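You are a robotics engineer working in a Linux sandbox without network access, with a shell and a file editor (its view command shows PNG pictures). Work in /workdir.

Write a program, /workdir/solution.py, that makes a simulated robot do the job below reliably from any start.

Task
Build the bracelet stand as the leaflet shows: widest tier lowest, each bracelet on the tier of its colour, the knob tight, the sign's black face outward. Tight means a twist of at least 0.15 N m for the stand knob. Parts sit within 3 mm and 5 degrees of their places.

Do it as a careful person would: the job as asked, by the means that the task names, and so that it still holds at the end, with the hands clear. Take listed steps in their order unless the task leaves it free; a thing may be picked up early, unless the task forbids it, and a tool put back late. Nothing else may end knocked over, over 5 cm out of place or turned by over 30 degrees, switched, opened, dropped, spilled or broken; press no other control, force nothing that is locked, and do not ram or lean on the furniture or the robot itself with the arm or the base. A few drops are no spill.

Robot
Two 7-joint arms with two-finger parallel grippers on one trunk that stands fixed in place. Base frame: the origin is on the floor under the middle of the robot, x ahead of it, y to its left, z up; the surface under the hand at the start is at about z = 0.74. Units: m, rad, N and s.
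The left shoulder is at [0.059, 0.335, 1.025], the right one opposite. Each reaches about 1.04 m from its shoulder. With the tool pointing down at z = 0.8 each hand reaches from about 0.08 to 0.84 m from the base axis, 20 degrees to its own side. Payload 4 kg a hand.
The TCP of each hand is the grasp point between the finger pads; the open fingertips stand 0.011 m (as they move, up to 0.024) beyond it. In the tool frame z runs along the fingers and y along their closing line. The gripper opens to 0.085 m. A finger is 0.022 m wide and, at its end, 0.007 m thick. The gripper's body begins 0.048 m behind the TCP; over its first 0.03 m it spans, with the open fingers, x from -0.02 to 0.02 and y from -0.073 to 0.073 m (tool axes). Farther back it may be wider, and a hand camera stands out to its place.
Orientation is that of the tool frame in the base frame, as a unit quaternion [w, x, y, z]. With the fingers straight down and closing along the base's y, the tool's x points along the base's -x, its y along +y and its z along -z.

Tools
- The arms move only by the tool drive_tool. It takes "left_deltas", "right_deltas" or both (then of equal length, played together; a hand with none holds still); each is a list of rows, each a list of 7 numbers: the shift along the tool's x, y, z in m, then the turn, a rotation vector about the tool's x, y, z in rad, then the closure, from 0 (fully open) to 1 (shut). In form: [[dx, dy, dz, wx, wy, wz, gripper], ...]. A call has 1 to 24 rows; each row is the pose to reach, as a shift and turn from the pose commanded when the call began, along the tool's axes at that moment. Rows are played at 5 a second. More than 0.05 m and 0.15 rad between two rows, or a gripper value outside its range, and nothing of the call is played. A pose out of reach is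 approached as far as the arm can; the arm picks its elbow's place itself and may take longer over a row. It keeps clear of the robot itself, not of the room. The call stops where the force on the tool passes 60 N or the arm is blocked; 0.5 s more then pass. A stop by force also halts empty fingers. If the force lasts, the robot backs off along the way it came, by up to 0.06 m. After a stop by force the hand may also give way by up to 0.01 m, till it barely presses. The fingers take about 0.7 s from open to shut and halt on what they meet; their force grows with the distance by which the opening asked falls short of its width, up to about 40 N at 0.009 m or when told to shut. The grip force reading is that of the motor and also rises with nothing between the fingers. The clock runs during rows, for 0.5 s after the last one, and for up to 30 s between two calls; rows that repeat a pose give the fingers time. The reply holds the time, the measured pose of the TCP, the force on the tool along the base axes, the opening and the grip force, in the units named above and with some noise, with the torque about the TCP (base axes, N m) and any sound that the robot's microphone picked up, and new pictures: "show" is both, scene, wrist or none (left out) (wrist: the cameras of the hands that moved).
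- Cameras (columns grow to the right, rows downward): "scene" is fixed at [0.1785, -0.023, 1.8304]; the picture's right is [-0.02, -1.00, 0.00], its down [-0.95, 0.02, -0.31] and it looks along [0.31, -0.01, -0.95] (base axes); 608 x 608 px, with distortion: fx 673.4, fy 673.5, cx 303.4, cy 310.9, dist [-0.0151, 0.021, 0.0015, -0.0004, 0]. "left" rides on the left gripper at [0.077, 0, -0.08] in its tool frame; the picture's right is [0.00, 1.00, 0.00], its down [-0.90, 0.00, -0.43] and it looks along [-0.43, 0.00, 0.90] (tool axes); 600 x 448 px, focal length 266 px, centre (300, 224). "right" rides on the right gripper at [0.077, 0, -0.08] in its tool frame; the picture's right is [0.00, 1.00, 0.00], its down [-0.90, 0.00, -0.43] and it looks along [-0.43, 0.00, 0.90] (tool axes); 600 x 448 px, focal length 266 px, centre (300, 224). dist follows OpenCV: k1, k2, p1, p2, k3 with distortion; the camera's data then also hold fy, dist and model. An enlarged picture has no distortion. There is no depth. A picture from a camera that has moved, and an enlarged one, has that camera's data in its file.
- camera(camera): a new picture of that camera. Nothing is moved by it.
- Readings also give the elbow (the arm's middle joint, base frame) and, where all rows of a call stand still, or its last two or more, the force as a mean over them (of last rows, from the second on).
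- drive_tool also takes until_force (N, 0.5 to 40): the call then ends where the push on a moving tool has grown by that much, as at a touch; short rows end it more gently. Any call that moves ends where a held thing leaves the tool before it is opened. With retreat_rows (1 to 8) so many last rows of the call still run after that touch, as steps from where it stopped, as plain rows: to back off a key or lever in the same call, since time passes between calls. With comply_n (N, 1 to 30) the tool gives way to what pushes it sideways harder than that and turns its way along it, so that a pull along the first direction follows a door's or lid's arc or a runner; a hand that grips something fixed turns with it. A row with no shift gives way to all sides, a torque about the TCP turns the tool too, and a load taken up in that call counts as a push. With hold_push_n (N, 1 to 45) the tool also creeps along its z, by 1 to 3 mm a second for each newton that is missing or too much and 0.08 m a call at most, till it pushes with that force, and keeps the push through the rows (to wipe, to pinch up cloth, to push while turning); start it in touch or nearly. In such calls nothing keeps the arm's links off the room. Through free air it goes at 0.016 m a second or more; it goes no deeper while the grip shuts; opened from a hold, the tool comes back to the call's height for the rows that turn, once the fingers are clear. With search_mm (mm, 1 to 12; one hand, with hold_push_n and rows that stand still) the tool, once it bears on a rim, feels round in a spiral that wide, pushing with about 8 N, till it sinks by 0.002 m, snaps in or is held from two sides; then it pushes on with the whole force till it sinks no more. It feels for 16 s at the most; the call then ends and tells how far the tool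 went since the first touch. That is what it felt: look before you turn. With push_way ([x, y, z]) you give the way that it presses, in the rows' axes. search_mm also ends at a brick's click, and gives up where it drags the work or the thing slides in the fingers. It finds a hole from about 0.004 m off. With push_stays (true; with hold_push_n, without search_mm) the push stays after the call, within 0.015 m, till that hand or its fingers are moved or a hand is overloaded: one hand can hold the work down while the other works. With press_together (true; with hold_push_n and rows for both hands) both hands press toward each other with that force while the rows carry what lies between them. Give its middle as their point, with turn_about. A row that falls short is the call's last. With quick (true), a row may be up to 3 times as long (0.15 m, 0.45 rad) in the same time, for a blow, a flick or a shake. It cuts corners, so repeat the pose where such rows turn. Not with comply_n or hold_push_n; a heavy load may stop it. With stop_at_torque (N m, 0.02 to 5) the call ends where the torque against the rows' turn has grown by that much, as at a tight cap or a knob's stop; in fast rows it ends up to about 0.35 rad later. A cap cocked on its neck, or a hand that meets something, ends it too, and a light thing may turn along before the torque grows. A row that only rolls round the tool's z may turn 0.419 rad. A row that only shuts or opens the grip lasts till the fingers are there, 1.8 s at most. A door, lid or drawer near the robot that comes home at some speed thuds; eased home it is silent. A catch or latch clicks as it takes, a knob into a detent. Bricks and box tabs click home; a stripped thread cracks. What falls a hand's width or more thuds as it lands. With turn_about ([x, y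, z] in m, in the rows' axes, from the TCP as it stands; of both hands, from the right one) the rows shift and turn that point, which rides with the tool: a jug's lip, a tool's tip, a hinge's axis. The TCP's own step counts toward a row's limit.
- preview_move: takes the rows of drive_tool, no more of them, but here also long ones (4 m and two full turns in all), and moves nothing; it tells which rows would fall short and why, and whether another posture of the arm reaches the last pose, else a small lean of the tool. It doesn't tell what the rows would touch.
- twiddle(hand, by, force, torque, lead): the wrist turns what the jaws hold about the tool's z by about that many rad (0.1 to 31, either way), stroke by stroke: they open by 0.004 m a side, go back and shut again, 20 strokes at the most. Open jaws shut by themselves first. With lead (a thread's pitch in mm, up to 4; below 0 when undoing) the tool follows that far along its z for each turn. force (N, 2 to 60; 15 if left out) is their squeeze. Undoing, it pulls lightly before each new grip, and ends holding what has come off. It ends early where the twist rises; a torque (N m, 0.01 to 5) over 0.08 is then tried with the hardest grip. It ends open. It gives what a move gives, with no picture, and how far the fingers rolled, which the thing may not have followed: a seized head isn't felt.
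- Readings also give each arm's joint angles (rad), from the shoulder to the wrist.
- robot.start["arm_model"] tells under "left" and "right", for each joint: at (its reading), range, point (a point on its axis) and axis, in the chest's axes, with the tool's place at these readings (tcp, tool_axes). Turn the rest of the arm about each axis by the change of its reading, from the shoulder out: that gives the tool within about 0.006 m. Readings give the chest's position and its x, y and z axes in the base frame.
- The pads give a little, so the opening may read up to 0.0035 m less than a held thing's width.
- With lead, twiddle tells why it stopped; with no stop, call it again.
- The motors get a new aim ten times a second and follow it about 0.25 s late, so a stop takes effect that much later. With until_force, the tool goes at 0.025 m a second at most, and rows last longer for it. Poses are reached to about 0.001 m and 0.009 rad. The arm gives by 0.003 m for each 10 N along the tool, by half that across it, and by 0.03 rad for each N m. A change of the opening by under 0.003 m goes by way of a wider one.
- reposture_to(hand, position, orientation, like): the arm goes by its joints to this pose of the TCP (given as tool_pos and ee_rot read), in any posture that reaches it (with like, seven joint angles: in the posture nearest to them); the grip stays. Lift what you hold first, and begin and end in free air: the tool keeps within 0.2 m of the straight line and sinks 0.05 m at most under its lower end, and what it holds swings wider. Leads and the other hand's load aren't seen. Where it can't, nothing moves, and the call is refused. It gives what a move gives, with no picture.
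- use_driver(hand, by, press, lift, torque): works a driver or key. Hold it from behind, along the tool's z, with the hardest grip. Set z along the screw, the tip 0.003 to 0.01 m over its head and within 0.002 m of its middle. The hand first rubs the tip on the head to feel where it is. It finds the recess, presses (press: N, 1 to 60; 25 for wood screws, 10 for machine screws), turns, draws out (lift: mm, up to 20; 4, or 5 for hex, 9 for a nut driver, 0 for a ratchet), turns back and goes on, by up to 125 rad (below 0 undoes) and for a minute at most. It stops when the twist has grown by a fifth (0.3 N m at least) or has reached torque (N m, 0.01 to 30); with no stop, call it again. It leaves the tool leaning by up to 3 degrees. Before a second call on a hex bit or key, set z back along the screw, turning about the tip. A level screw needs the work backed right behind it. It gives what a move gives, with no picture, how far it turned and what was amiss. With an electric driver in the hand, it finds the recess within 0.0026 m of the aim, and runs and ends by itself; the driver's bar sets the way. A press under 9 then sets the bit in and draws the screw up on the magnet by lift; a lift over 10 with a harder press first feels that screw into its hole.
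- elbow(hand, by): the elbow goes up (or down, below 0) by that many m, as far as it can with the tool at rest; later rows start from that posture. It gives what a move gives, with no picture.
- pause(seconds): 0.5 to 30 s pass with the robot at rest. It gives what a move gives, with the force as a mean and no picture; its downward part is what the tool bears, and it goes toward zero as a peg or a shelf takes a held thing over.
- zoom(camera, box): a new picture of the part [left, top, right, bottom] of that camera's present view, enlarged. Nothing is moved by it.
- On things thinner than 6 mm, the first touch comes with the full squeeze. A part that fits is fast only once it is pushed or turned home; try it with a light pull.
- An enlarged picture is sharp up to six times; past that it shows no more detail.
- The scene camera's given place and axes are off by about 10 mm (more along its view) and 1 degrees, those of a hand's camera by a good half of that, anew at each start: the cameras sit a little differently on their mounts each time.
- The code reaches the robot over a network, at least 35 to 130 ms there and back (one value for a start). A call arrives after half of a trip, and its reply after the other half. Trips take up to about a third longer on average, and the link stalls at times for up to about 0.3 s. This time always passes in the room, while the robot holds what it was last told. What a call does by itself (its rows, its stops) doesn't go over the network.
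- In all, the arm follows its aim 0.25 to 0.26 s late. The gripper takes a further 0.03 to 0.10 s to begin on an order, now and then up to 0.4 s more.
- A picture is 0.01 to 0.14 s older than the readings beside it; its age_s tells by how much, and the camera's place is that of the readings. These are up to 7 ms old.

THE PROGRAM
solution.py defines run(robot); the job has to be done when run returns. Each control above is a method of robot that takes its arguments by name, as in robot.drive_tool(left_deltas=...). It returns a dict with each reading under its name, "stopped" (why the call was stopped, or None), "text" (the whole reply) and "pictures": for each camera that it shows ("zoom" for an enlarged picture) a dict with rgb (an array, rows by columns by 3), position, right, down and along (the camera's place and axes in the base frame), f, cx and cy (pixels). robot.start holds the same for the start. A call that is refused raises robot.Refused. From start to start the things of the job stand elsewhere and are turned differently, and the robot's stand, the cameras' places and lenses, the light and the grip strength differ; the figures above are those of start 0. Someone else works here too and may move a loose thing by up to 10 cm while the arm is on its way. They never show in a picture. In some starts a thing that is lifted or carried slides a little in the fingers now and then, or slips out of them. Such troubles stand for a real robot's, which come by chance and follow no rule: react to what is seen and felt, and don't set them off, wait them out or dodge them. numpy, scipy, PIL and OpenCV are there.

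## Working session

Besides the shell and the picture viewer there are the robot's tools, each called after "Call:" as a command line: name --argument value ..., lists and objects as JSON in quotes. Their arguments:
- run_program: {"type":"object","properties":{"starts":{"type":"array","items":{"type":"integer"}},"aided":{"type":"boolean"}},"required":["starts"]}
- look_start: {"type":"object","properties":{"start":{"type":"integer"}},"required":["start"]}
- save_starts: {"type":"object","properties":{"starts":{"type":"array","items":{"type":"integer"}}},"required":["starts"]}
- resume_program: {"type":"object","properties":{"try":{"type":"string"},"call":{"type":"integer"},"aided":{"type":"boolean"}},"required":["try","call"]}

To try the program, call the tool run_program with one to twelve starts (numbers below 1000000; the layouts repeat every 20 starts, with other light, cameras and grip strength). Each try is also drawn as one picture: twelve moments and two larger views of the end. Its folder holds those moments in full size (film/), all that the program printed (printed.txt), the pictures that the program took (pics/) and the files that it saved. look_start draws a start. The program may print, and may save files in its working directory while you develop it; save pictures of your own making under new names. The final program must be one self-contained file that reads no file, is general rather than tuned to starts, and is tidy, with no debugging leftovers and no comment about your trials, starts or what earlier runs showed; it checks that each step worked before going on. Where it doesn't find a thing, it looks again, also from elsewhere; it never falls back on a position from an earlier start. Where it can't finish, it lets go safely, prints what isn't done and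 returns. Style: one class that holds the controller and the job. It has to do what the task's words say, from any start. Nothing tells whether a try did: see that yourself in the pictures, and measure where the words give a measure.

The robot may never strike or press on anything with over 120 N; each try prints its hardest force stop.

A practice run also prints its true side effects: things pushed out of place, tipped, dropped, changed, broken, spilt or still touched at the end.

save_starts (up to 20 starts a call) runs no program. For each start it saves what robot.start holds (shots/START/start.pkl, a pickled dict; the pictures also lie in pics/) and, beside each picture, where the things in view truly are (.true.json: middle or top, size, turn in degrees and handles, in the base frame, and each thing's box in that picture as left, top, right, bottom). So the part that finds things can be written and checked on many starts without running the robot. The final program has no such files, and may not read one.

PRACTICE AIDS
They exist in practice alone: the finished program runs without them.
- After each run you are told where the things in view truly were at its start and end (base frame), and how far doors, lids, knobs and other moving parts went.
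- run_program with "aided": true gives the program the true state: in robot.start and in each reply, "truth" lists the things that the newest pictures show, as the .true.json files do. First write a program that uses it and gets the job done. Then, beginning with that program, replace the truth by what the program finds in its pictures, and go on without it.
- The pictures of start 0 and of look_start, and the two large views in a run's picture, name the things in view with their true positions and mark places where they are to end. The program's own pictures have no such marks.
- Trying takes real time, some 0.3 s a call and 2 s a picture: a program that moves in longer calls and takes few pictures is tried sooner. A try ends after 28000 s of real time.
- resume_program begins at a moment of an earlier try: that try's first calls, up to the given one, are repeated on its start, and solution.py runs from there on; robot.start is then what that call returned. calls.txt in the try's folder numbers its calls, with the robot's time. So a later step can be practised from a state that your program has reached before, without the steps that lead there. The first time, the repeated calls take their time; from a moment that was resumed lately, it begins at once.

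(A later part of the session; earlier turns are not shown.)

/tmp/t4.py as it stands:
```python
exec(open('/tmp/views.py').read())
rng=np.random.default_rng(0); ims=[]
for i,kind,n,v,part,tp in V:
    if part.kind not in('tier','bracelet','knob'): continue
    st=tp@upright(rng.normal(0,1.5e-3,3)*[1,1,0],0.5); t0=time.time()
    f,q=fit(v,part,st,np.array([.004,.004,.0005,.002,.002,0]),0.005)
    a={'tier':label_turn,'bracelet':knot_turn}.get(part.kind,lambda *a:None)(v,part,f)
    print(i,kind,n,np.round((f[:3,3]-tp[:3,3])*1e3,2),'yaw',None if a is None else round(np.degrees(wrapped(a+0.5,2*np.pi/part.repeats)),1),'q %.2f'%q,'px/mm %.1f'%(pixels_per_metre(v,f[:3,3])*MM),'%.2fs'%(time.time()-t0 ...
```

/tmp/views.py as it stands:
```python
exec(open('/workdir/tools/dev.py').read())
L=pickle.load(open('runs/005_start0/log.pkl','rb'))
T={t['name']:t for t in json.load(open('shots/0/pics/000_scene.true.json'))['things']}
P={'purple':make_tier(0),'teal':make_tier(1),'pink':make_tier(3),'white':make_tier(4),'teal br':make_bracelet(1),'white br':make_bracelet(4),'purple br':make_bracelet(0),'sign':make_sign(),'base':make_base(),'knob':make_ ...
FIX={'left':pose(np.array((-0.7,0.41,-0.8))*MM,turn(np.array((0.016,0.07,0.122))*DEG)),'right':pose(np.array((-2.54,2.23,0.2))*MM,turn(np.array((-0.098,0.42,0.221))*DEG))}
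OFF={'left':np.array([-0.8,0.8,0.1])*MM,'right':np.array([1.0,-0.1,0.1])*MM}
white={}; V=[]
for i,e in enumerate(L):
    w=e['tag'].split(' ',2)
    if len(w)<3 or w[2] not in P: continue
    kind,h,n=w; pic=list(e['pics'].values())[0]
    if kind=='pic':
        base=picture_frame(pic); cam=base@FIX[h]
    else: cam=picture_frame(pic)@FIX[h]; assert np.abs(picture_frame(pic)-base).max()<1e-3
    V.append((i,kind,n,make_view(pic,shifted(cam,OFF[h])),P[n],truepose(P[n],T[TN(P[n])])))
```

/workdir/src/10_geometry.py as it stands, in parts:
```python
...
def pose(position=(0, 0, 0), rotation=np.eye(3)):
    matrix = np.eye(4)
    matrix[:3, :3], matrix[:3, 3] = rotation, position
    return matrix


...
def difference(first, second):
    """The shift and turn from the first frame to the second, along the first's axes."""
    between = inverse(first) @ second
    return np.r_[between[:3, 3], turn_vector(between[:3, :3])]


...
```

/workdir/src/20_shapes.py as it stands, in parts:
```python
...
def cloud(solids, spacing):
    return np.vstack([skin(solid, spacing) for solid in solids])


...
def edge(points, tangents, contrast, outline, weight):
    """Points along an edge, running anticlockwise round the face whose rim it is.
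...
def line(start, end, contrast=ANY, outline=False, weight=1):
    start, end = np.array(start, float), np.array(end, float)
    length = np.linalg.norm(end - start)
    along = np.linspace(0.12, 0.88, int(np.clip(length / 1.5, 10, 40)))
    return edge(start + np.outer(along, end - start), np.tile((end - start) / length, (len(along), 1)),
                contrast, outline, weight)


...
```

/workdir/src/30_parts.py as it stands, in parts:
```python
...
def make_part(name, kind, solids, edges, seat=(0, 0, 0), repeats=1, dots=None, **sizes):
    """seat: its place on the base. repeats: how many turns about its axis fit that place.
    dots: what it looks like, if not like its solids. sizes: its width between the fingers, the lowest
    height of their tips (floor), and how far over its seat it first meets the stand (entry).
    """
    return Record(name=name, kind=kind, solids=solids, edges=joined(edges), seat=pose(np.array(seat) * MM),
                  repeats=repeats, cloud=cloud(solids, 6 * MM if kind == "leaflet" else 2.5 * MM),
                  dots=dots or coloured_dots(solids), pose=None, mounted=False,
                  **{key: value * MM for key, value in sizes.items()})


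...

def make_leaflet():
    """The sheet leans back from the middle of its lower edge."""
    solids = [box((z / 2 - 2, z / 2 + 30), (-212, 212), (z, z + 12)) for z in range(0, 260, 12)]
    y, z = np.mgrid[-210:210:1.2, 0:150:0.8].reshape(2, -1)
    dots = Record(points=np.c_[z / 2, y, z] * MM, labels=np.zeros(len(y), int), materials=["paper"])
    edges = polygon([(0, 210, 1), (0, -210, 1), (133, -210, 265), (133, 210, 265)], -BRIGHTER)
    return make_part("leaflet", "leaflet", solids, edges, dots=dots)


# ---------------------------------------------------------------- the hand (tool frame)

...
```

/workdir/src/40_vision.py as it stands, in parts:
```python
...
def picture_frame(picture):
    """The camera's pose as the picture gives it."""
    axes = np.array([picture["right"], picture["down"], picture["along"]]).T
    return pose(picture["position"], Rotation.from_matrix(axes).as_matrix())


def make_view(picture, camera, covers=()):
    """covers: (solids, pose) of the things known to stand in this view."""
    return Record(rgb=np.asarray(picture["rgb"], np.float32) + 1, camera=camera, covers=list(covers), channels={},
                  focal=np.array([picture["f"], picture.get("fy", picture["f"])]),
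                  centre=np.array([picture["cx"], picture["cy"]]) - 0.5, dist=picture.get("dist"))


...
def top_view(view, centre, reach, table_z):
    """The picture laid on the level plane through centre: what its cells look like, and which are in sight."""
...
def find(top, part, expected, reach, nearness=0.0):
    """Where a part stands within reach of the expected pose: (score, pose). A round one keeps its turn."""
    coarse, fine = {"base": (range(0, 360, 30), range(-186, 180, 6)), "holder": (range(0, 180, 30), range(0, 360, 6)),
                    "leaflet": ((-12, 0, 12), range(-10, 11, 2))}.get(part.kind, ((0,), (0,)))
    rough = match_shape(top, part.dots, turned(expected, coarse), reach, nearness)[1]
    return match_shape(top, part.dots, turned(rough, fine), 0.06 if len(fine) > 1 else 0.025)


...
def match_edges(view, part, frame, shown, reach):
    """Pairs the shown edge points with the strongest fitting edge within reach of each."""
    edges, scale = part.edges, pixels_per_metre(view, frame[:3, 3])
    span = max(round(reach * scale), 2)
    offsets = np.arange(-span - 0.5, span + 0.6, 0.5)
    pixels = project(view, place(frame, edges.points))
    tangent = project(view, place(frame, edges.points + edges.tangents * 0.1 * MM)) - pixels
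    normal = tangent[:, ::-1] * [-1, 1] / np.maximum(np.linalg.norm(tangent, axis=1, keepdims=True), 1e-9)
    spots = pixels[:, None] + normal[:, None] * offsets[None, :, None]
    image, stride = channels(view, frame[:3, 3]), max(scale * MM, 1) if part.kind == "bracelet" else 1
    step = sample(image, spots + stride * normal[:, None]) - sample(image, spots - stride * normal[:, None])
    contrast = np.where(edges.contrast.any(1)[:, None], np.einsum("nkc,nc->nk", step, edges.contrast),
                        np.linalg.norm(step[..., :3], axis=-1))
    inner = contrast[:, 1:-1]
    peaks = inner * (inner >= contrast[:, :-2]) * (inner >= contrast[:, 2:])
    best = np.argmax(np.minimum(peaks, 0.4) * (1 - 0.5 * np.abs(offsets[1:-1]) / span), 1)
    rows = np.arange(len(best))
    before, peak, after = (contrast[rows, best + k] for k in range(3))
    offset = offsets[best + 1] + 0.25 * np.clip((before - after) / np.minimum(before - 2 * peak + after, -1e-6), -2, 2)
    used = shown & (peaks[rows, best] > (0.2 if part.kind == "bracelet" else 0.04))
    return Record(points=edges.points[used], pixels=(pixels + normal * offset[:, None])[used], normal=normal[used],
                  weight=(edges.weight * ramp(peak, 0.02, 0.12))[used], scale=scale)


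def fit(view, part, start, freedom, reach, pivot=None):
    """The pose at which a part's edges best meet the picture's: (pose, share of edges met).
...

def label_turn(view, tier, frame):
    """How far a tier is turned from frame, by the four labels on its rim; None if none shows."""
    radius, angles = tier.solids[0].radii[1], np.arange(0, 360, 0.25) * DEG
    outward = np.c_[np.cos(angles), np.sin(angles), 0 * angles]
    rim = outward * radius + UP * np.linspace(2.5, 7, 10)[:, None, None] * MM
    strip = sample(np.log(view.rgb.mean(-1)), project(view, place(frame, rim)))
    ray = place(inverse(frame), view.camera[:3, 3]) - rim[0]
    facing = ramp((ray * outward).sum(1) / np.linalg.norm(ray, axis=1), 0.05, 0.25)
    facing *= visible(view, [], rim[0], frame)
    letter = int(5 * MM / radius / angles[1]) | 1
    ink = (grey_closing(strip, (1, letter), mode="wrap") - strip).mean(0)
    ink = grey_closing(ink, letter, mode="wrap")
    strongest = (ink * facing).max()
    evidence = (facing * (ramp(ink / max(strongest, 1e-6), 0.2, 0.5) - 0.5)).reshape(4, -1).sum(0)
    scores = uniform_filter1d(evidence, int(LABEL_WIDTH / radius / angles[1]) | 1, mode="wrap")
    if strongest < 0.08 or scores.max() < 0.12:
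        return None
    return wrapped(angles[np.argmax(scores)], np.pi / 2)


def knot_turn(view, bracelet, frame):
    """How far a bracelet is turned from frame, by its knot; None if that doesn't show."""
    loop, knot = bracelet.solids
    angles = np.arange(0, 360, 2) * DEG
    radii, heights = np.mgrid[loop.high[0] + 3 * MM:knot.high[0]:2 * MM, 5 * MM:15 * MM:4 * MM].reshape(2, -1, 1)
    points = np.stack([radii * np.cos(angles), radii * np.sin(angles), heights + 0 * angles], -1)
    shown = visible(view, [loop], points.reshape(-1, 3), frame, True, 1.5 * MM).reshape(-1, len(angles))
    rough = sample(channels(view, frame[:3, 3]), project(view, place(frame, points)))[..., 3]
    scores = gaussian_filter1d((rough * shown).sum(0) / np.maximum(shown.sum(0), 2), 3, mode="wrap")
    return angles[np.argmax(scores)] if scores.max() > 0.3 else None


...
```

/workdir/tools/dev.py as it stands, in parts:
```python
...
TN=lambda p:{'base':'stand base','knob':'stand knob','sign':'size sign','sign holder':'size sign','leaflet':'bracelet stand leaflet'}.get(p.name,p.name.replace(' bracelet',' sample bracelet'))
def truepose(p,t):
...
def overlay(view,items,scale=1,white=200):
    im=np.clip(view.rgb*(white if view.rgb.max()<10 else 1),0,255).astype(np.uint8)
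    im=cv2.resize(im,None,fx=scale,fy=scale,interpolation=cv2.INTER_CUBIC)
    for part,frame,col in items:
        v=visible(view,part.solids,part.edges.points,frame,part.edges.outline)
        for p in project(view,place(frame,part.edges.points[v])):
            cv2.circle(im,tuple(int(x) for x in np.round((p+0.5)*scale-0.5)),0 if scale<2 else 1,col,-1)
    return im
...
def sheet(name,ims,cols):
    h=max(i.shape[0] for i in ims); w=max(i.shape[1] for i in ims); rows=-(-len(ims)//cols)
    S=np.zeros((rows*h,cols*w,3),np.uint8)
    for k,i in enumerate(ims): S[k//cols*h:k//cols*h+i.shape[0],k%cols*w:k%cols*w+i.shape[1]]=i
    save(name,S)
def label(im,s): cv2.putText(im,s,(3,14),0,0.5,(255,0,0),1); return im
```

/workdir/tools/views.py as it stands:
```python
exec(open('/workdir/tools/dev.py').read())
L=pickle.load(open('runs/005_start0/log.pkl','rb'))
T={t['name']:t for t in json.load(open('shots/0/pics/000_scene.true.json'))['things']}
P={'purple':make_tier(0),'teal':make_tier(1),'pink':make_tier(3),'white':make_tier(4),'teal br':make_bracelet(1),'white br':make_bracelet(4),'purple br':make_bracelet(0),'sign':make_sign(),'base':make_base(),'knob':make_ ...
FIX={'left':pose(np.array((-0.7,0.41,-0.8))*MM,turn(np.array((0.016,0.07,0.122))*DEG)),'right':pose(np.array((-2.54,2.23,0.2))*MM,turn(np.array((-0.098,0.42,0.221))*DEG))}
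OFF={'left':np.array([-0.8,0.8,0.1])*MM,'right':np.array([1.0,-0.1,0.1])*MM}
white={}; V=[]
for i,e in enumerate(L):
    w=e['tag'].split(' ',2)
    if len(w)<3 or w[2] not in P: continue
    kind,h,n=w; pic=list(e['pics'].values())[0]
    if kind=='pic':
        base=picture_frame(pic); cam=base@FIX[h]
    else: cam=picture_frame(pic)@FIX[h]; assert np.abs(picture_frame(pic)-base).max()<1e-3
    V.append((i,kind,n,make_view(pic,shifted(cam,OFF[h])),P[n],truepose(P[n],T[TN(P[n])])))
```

View /tmp/a.png

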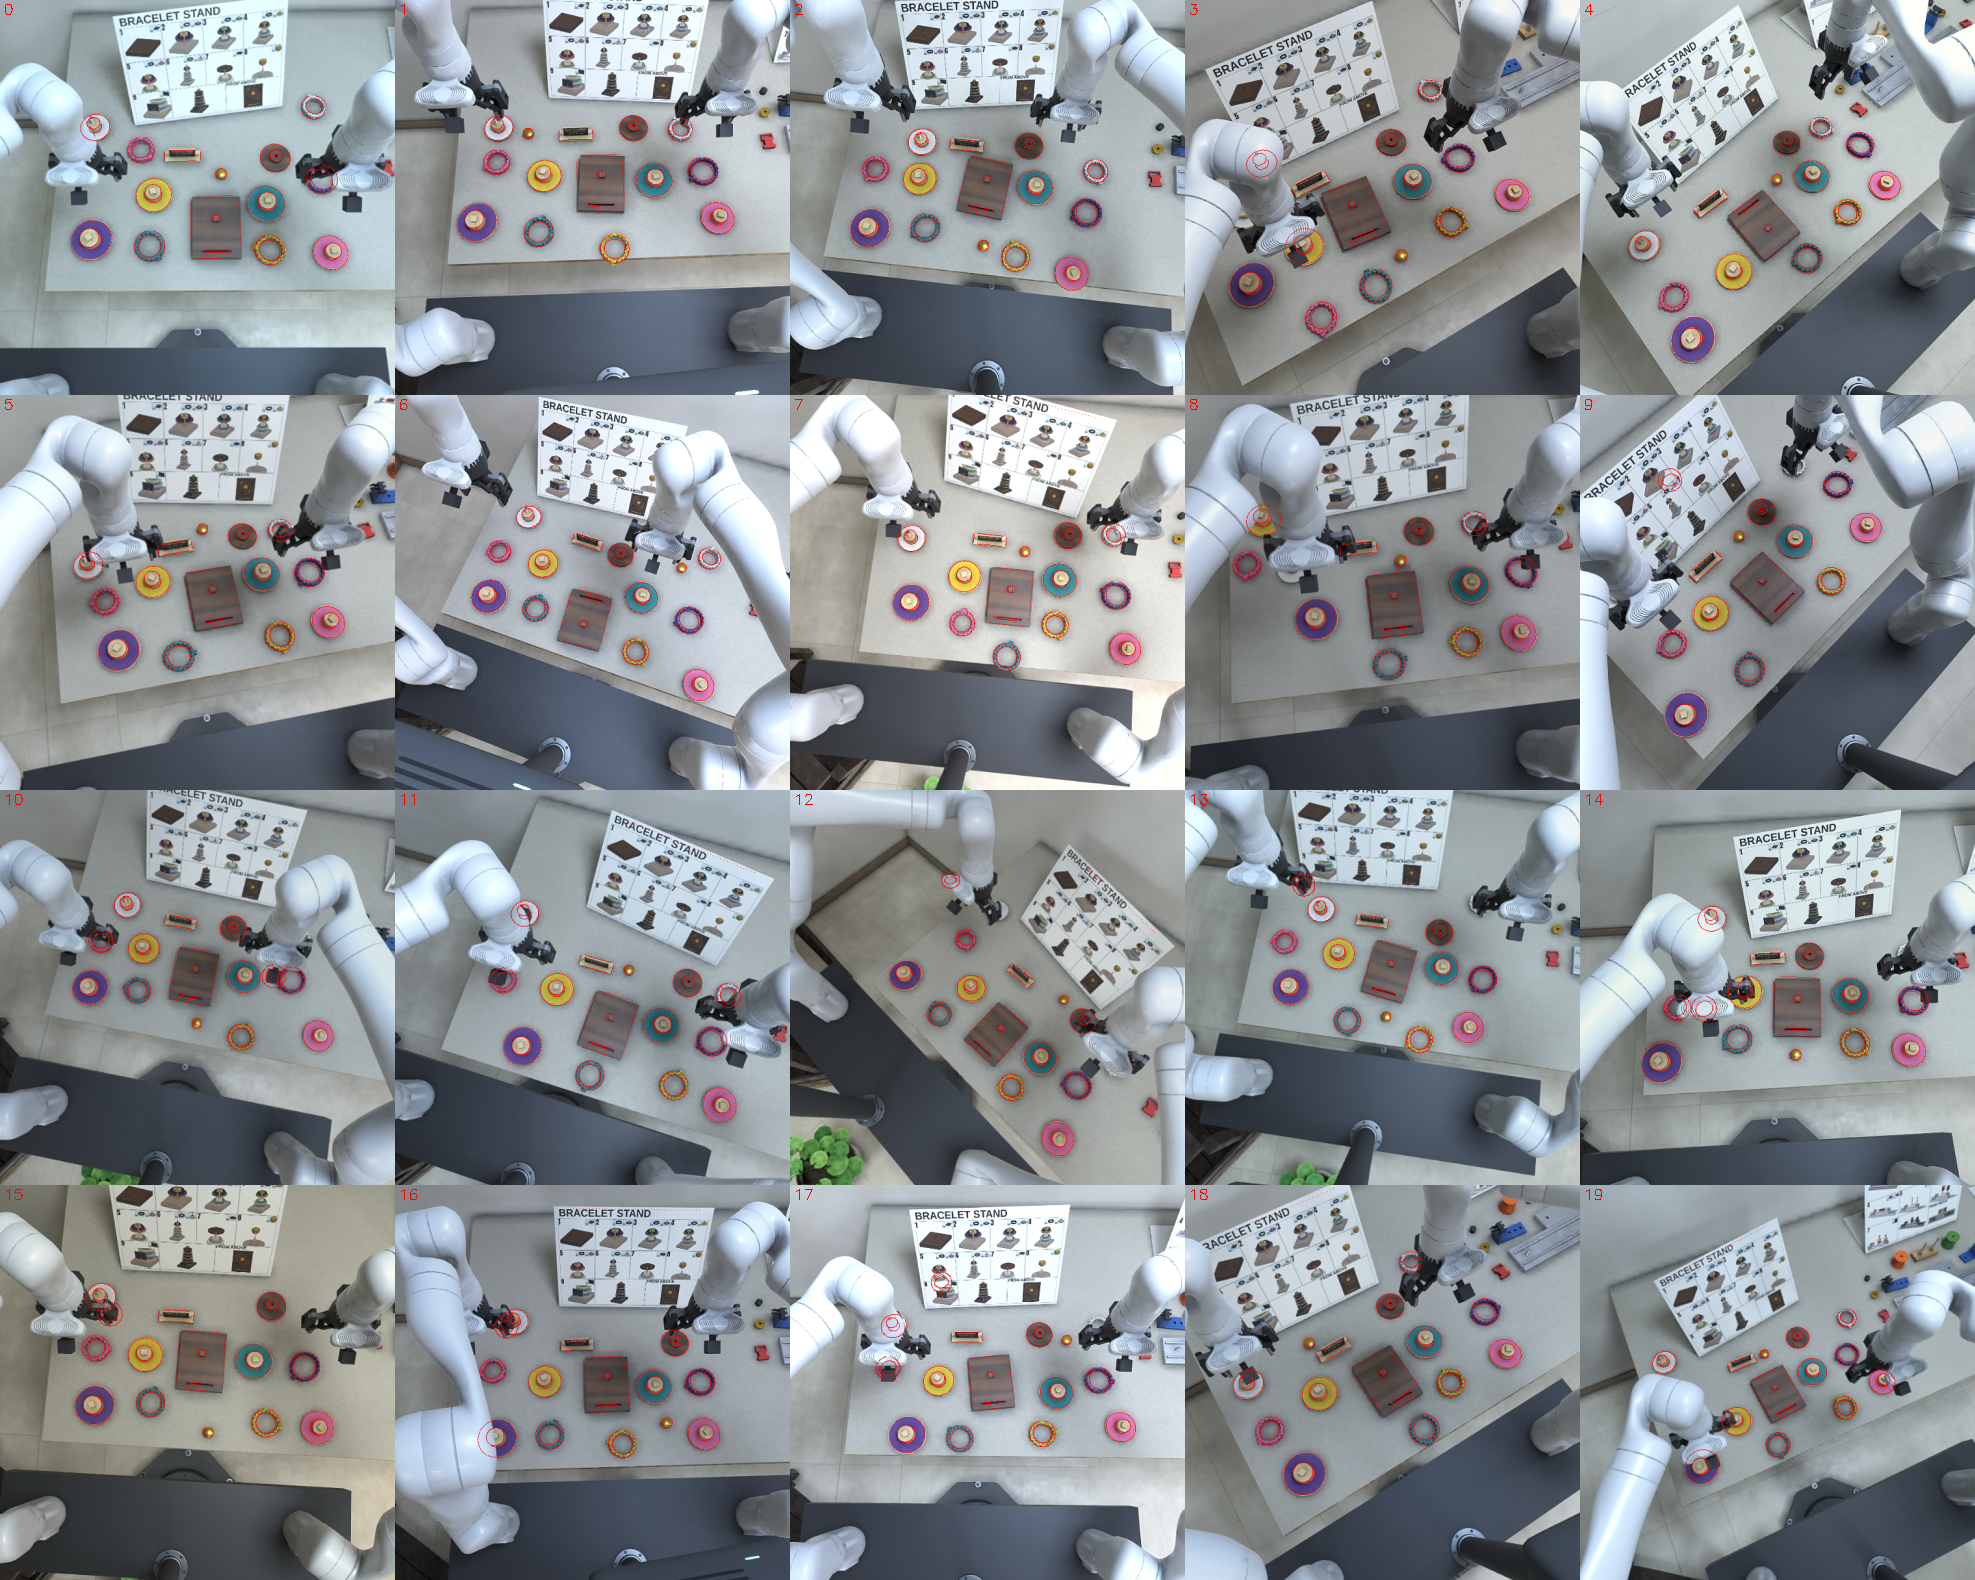

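```bash
cd /workdir; cat > /tmp/t5.py <<'EOF'
exec(open('/tmp/views.py').read())
import inspect
src=open('src/40_vision.py').read(); a=src.index('def label_turn'); b=src.index('def knot_turn')
exec(src[a:b].replace("    if strongest <","    globals().update(D=locals())\n    if strongest <"))
ims=[]
for i,kind,n,v,part,tp in V:
    if part.kind!='tier': continue
    f,q=fit(v,part,tp,np.array([.004,.004,.0005,.002,.002,0]),0.004)
    r=label_turn(v,part,f)
    if not D['facing'].any(): continue
    im=np.zeros((110,1440,3),np.uint8); im[:40]=cv2.resize(np.exp(D['strip']),(1440,40))[...,None].clip(0,255)
    for arr,col in ((D['facing'],(0,255,0)),(np.clip(D['ink']/D['strongest'],0,1.2),(255,255,255)),(np.tile(D['scores'],4)+0.5,(255,0,0))):
        cv2.polylines(im,[np.c_[np.arange(1440),105-55*arr].astype(np.int32)],False,col)
    im[:,::360]=(0,128,255)
    ims.append(label(im,f"{i} {kind} {n} {None if r is None else round(r/DEG,2)} {D['strongest']:.2f} {D['scores'].max():.2f}"))
sheet('/tmp/a.png',ims,1)
EOF
python3 /tmp/t5.py
cat > /tmp/t6.py <<'EOF'
exec(open('/workdir/tools/dev.py').read())
q=make_leaflet(); ims=[]
for i in (1,2,5,6,9,10,12,13,16,18):
    s=pickle.load(open(f'shots/{i}/start.pkl','rb')); p=s['pictures']['scene']; T={t['name']:t for t in json.load(open(f'shots/{i}/pics/000_scene.true.json'))['things']}
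    v=make_view(p,picture_frame(p)); top=top_view(v,np.array([0.55,-0.03,0.752]),0.66,0.74)
    sc,P=find(top,q,pose([0.72,0,0.74]),0.3,0.5); tp=truepose(q,T[TN(q)])
    F,qq=fit(v,q,P,np.array([.05,.05,0,0,0,0.1]),0.04)
    im=overlay(v,[(q,P,(255,0,0)),(q,F,(0,0,255)),(q,tp,(0,160,0))],2)[:700]
    print(i,np.round(difference(tp,P)[[0,1,5]]*[1e3,1e3,57]),np.round(difference(tp,F)[[0,1,5]]*[1e3,1e3,57]),round(qq,2))
    ims.append(cv2.resize(im,None,fx=0.5,fy=0.5,interpolation=cv2.INTER_AREA))
    if i in(5,10): ims.append(np.uint8(np.dstack([top.maps['paper'][::-1,::-1][:350,:608]]*3)*255))
sheet('/tmp/b.png',ims,3)
EOF
python3 /tmp/t6.py
```

```text
1 [162.  36.   3.] [162.  36.   3.] 0.0
2 [-25.  34.  -2.] [-25.  34.  -2.] 0.0
5 [ 75. 179.  -9.] [ 75. 179.  -9.] 0.0
6 [ 217. -136.   -3.] [ 217. -136.   -3.] 0.0
9 [178. 133.   2.] [178. 133.   2.] 0.0
10 [215. -31. -12.] [215. -31. -12.] 0.0
12 [19.  9. -0.] [19.  9. -0.] 0.35
13 [-11. -15.   0.] [-11. -15.   0.] 0.0
16 [-18.   1.   0.] [-11.   1.   0.] 1.0
18 [ 23. -73.   0.] [ 36. -72.   1.] 1.0
```

View /tmp/a.png

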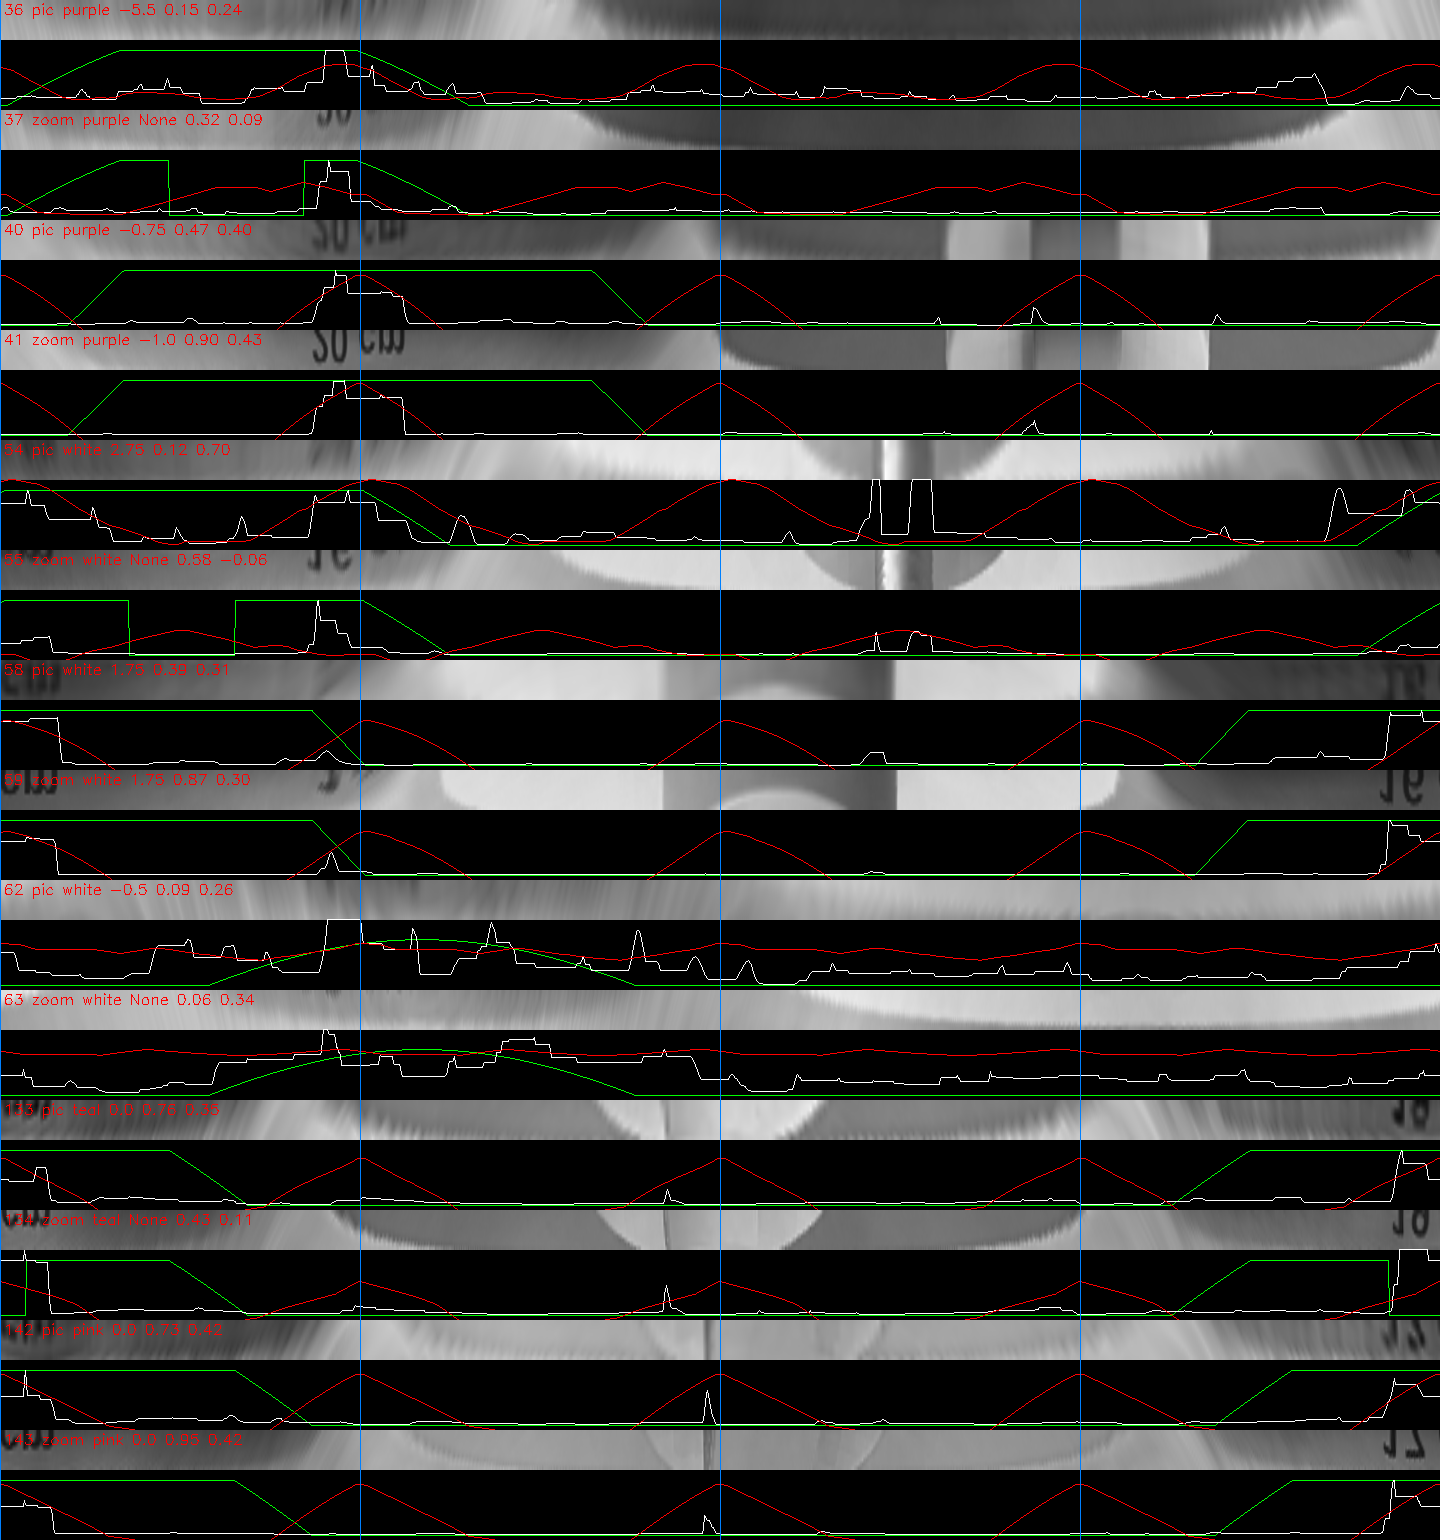

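View /tmp/b.png

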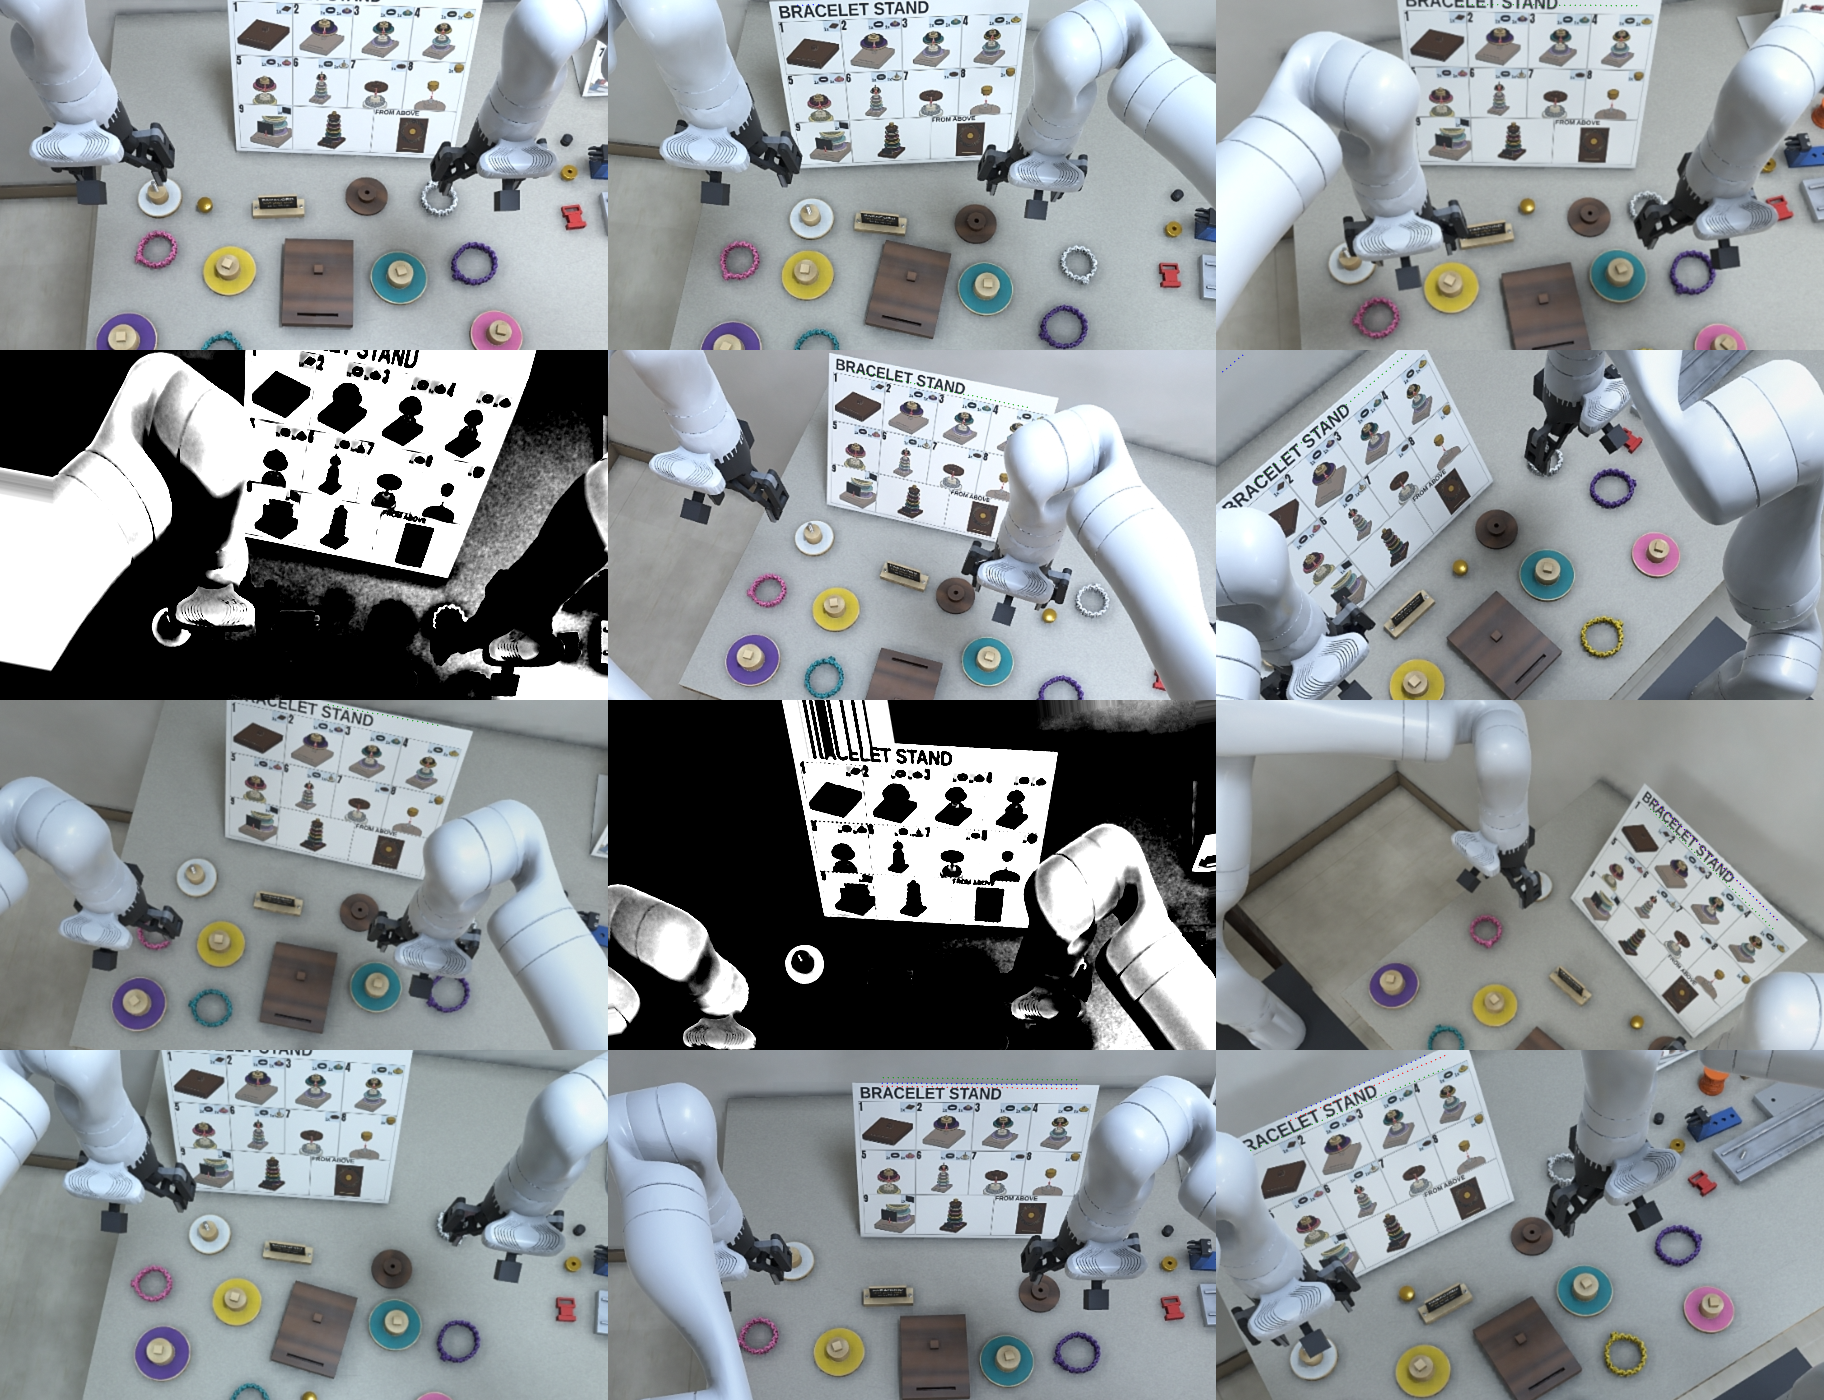

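```bash
cd /workdir; python3 - <<'EOF'
s=open('src/30_parts.py').read()
a=s.index('def make_leaflet'); b=s.index('# ---------------------------------------------------------------- the hand')
s=s[:a]+'''def make_leaflet():
    """The sheet leans back from the middle of its lower edge."""
    solids = [box((z / 2 - 4, z / 2 + 8), (-216, 216), (z, z + 12)) for z in range(0, 265, 12)]
    y, z = np.mgrid[-210:210:1.2, 0:265:0.9].reshape(2, -1)
    dots = Record(points=np.c_[z / 2, y, z] * MM, labels=np.zeros(len(y), int), materials=["paper"])
    return make_part("leaflet", "leaflet", solids, [line((0, 210, 0), (0, -210, 0))], dots=dots)


'''+s[b:]
s=s.replace("cloud(solids, 6 * MM if kind == \"leaflet\" else 2.5 * MM)","cloud(solids, 3 * MM)")
open('src/30_parts.py','w').write(s)
s=open('src/40_vision.py').read()
s=s.replace("radius, angles = tier.solids[0].radii[1], np","radius, angles = tier.solids[0].radii[1] + 0.5 * MM, np")
s=s.replace("""    ink = (grey_closing(strip, (1, letter), mode="wrap") - strip).mean(0)
    ink = grey_closing(ink, letter, mode="wrap")
""","""    ink = uniform_filter1d(grey_closing(strip, (1, letter), mode="wrap") - strip, 2, axis=0).max(0)
    ink = grey_closing(ink, letter, mode="wrap")
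""").replace("np.linspace(2.5, 7, 10)","np.linspace(2, 7, 11)").replace("strongest < 0.08","strongest < 0.15").replace("0.05, 0.25)","0.1, 0.35)")
open('src/40_vision.py','w').write(s)
EOF
python3 /tmp/t4.py | grep -v -e br -e knob | grep -v None;  sed -i 's/F,qq=fit.*/F,qq=P,sc/' /tmp/t6.py; python3 /tmp/t6.py
```

```text
36 pic purple [ 0.33  0.08 -0.29] yaw 0.1 q 0.99 px/mm 1.2 0.16s
37 zoom purple [ 0.36  0.01 -0.07] yaw 0.4 q 0.99 px/mm 3.4 0.18s
40 pic purple [-0.07  0.71 -0.27] yaw -0.4 q 0.99 px/mm 1.0 0.18s
41 zoom purple [ 0.21  0.26 -0.18] yaw -0.9 q 1.00 px/mm 3.6 0.18s
54 pic white [-0.05 -0.25 -0.21] yaw 1.9 q 0.91 px/mm 1.2 0.18s
55 zoom white [-0.03 -0.29  0.12] yaw 0.6 q 0.98 px/mm 4.0 0.21s
58 pic white [-1.22  0.64 -0.03] yaw 1.6 q 0.70 px/mm 1.0 0.15s
59 zoom white [-0.24 -0.12  0.22] yaw 0.4 q 0.98 px/mm 4.2 0.16s
63 zoom white [-0.17 -0.05  0.13] yaw -0.1 q 0.97 px/mm 3.9 0.16s
133 pic teal [ 0.14  0.39 -0.29] yaw 0.1 q 0.92 px/mm 1.2 0.16s
142 pic pink [-0.3  -0.09 -0.28] yaw -0.4 q 0.96 px/mm 1.2 0.15s
143 zoom pink [-0.23 -0.26 -0.15] yaw -0.9 q 0.98 px/mm 3.4 0.17s
1 [2. 4. 1.] [2. 4. 1.] 0.66
2 [-25.  30.   0.] [-25.  30.   0.] 0.63
5 [-5. 13.  1.] [-5. 13.  1.] 0.52
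6 [21. 12.  1.] [21. 12.  1.] 0.49
9 [20. 85. -0.] [20. 85. -0.] 0.48
10 [-0. -2. -2.] [-0. -2. -2.] 0.69
12 [48. 73. -4.] [48. 73. -4.] 0.43
13 [-10. -11.   0.] [-10. -11.   0.] 0.7
16 [6. 4. 0.] [6. 4. 0.] 0.56
18 [61. 53. -4.] [61. 53. -4.] 0.47
```

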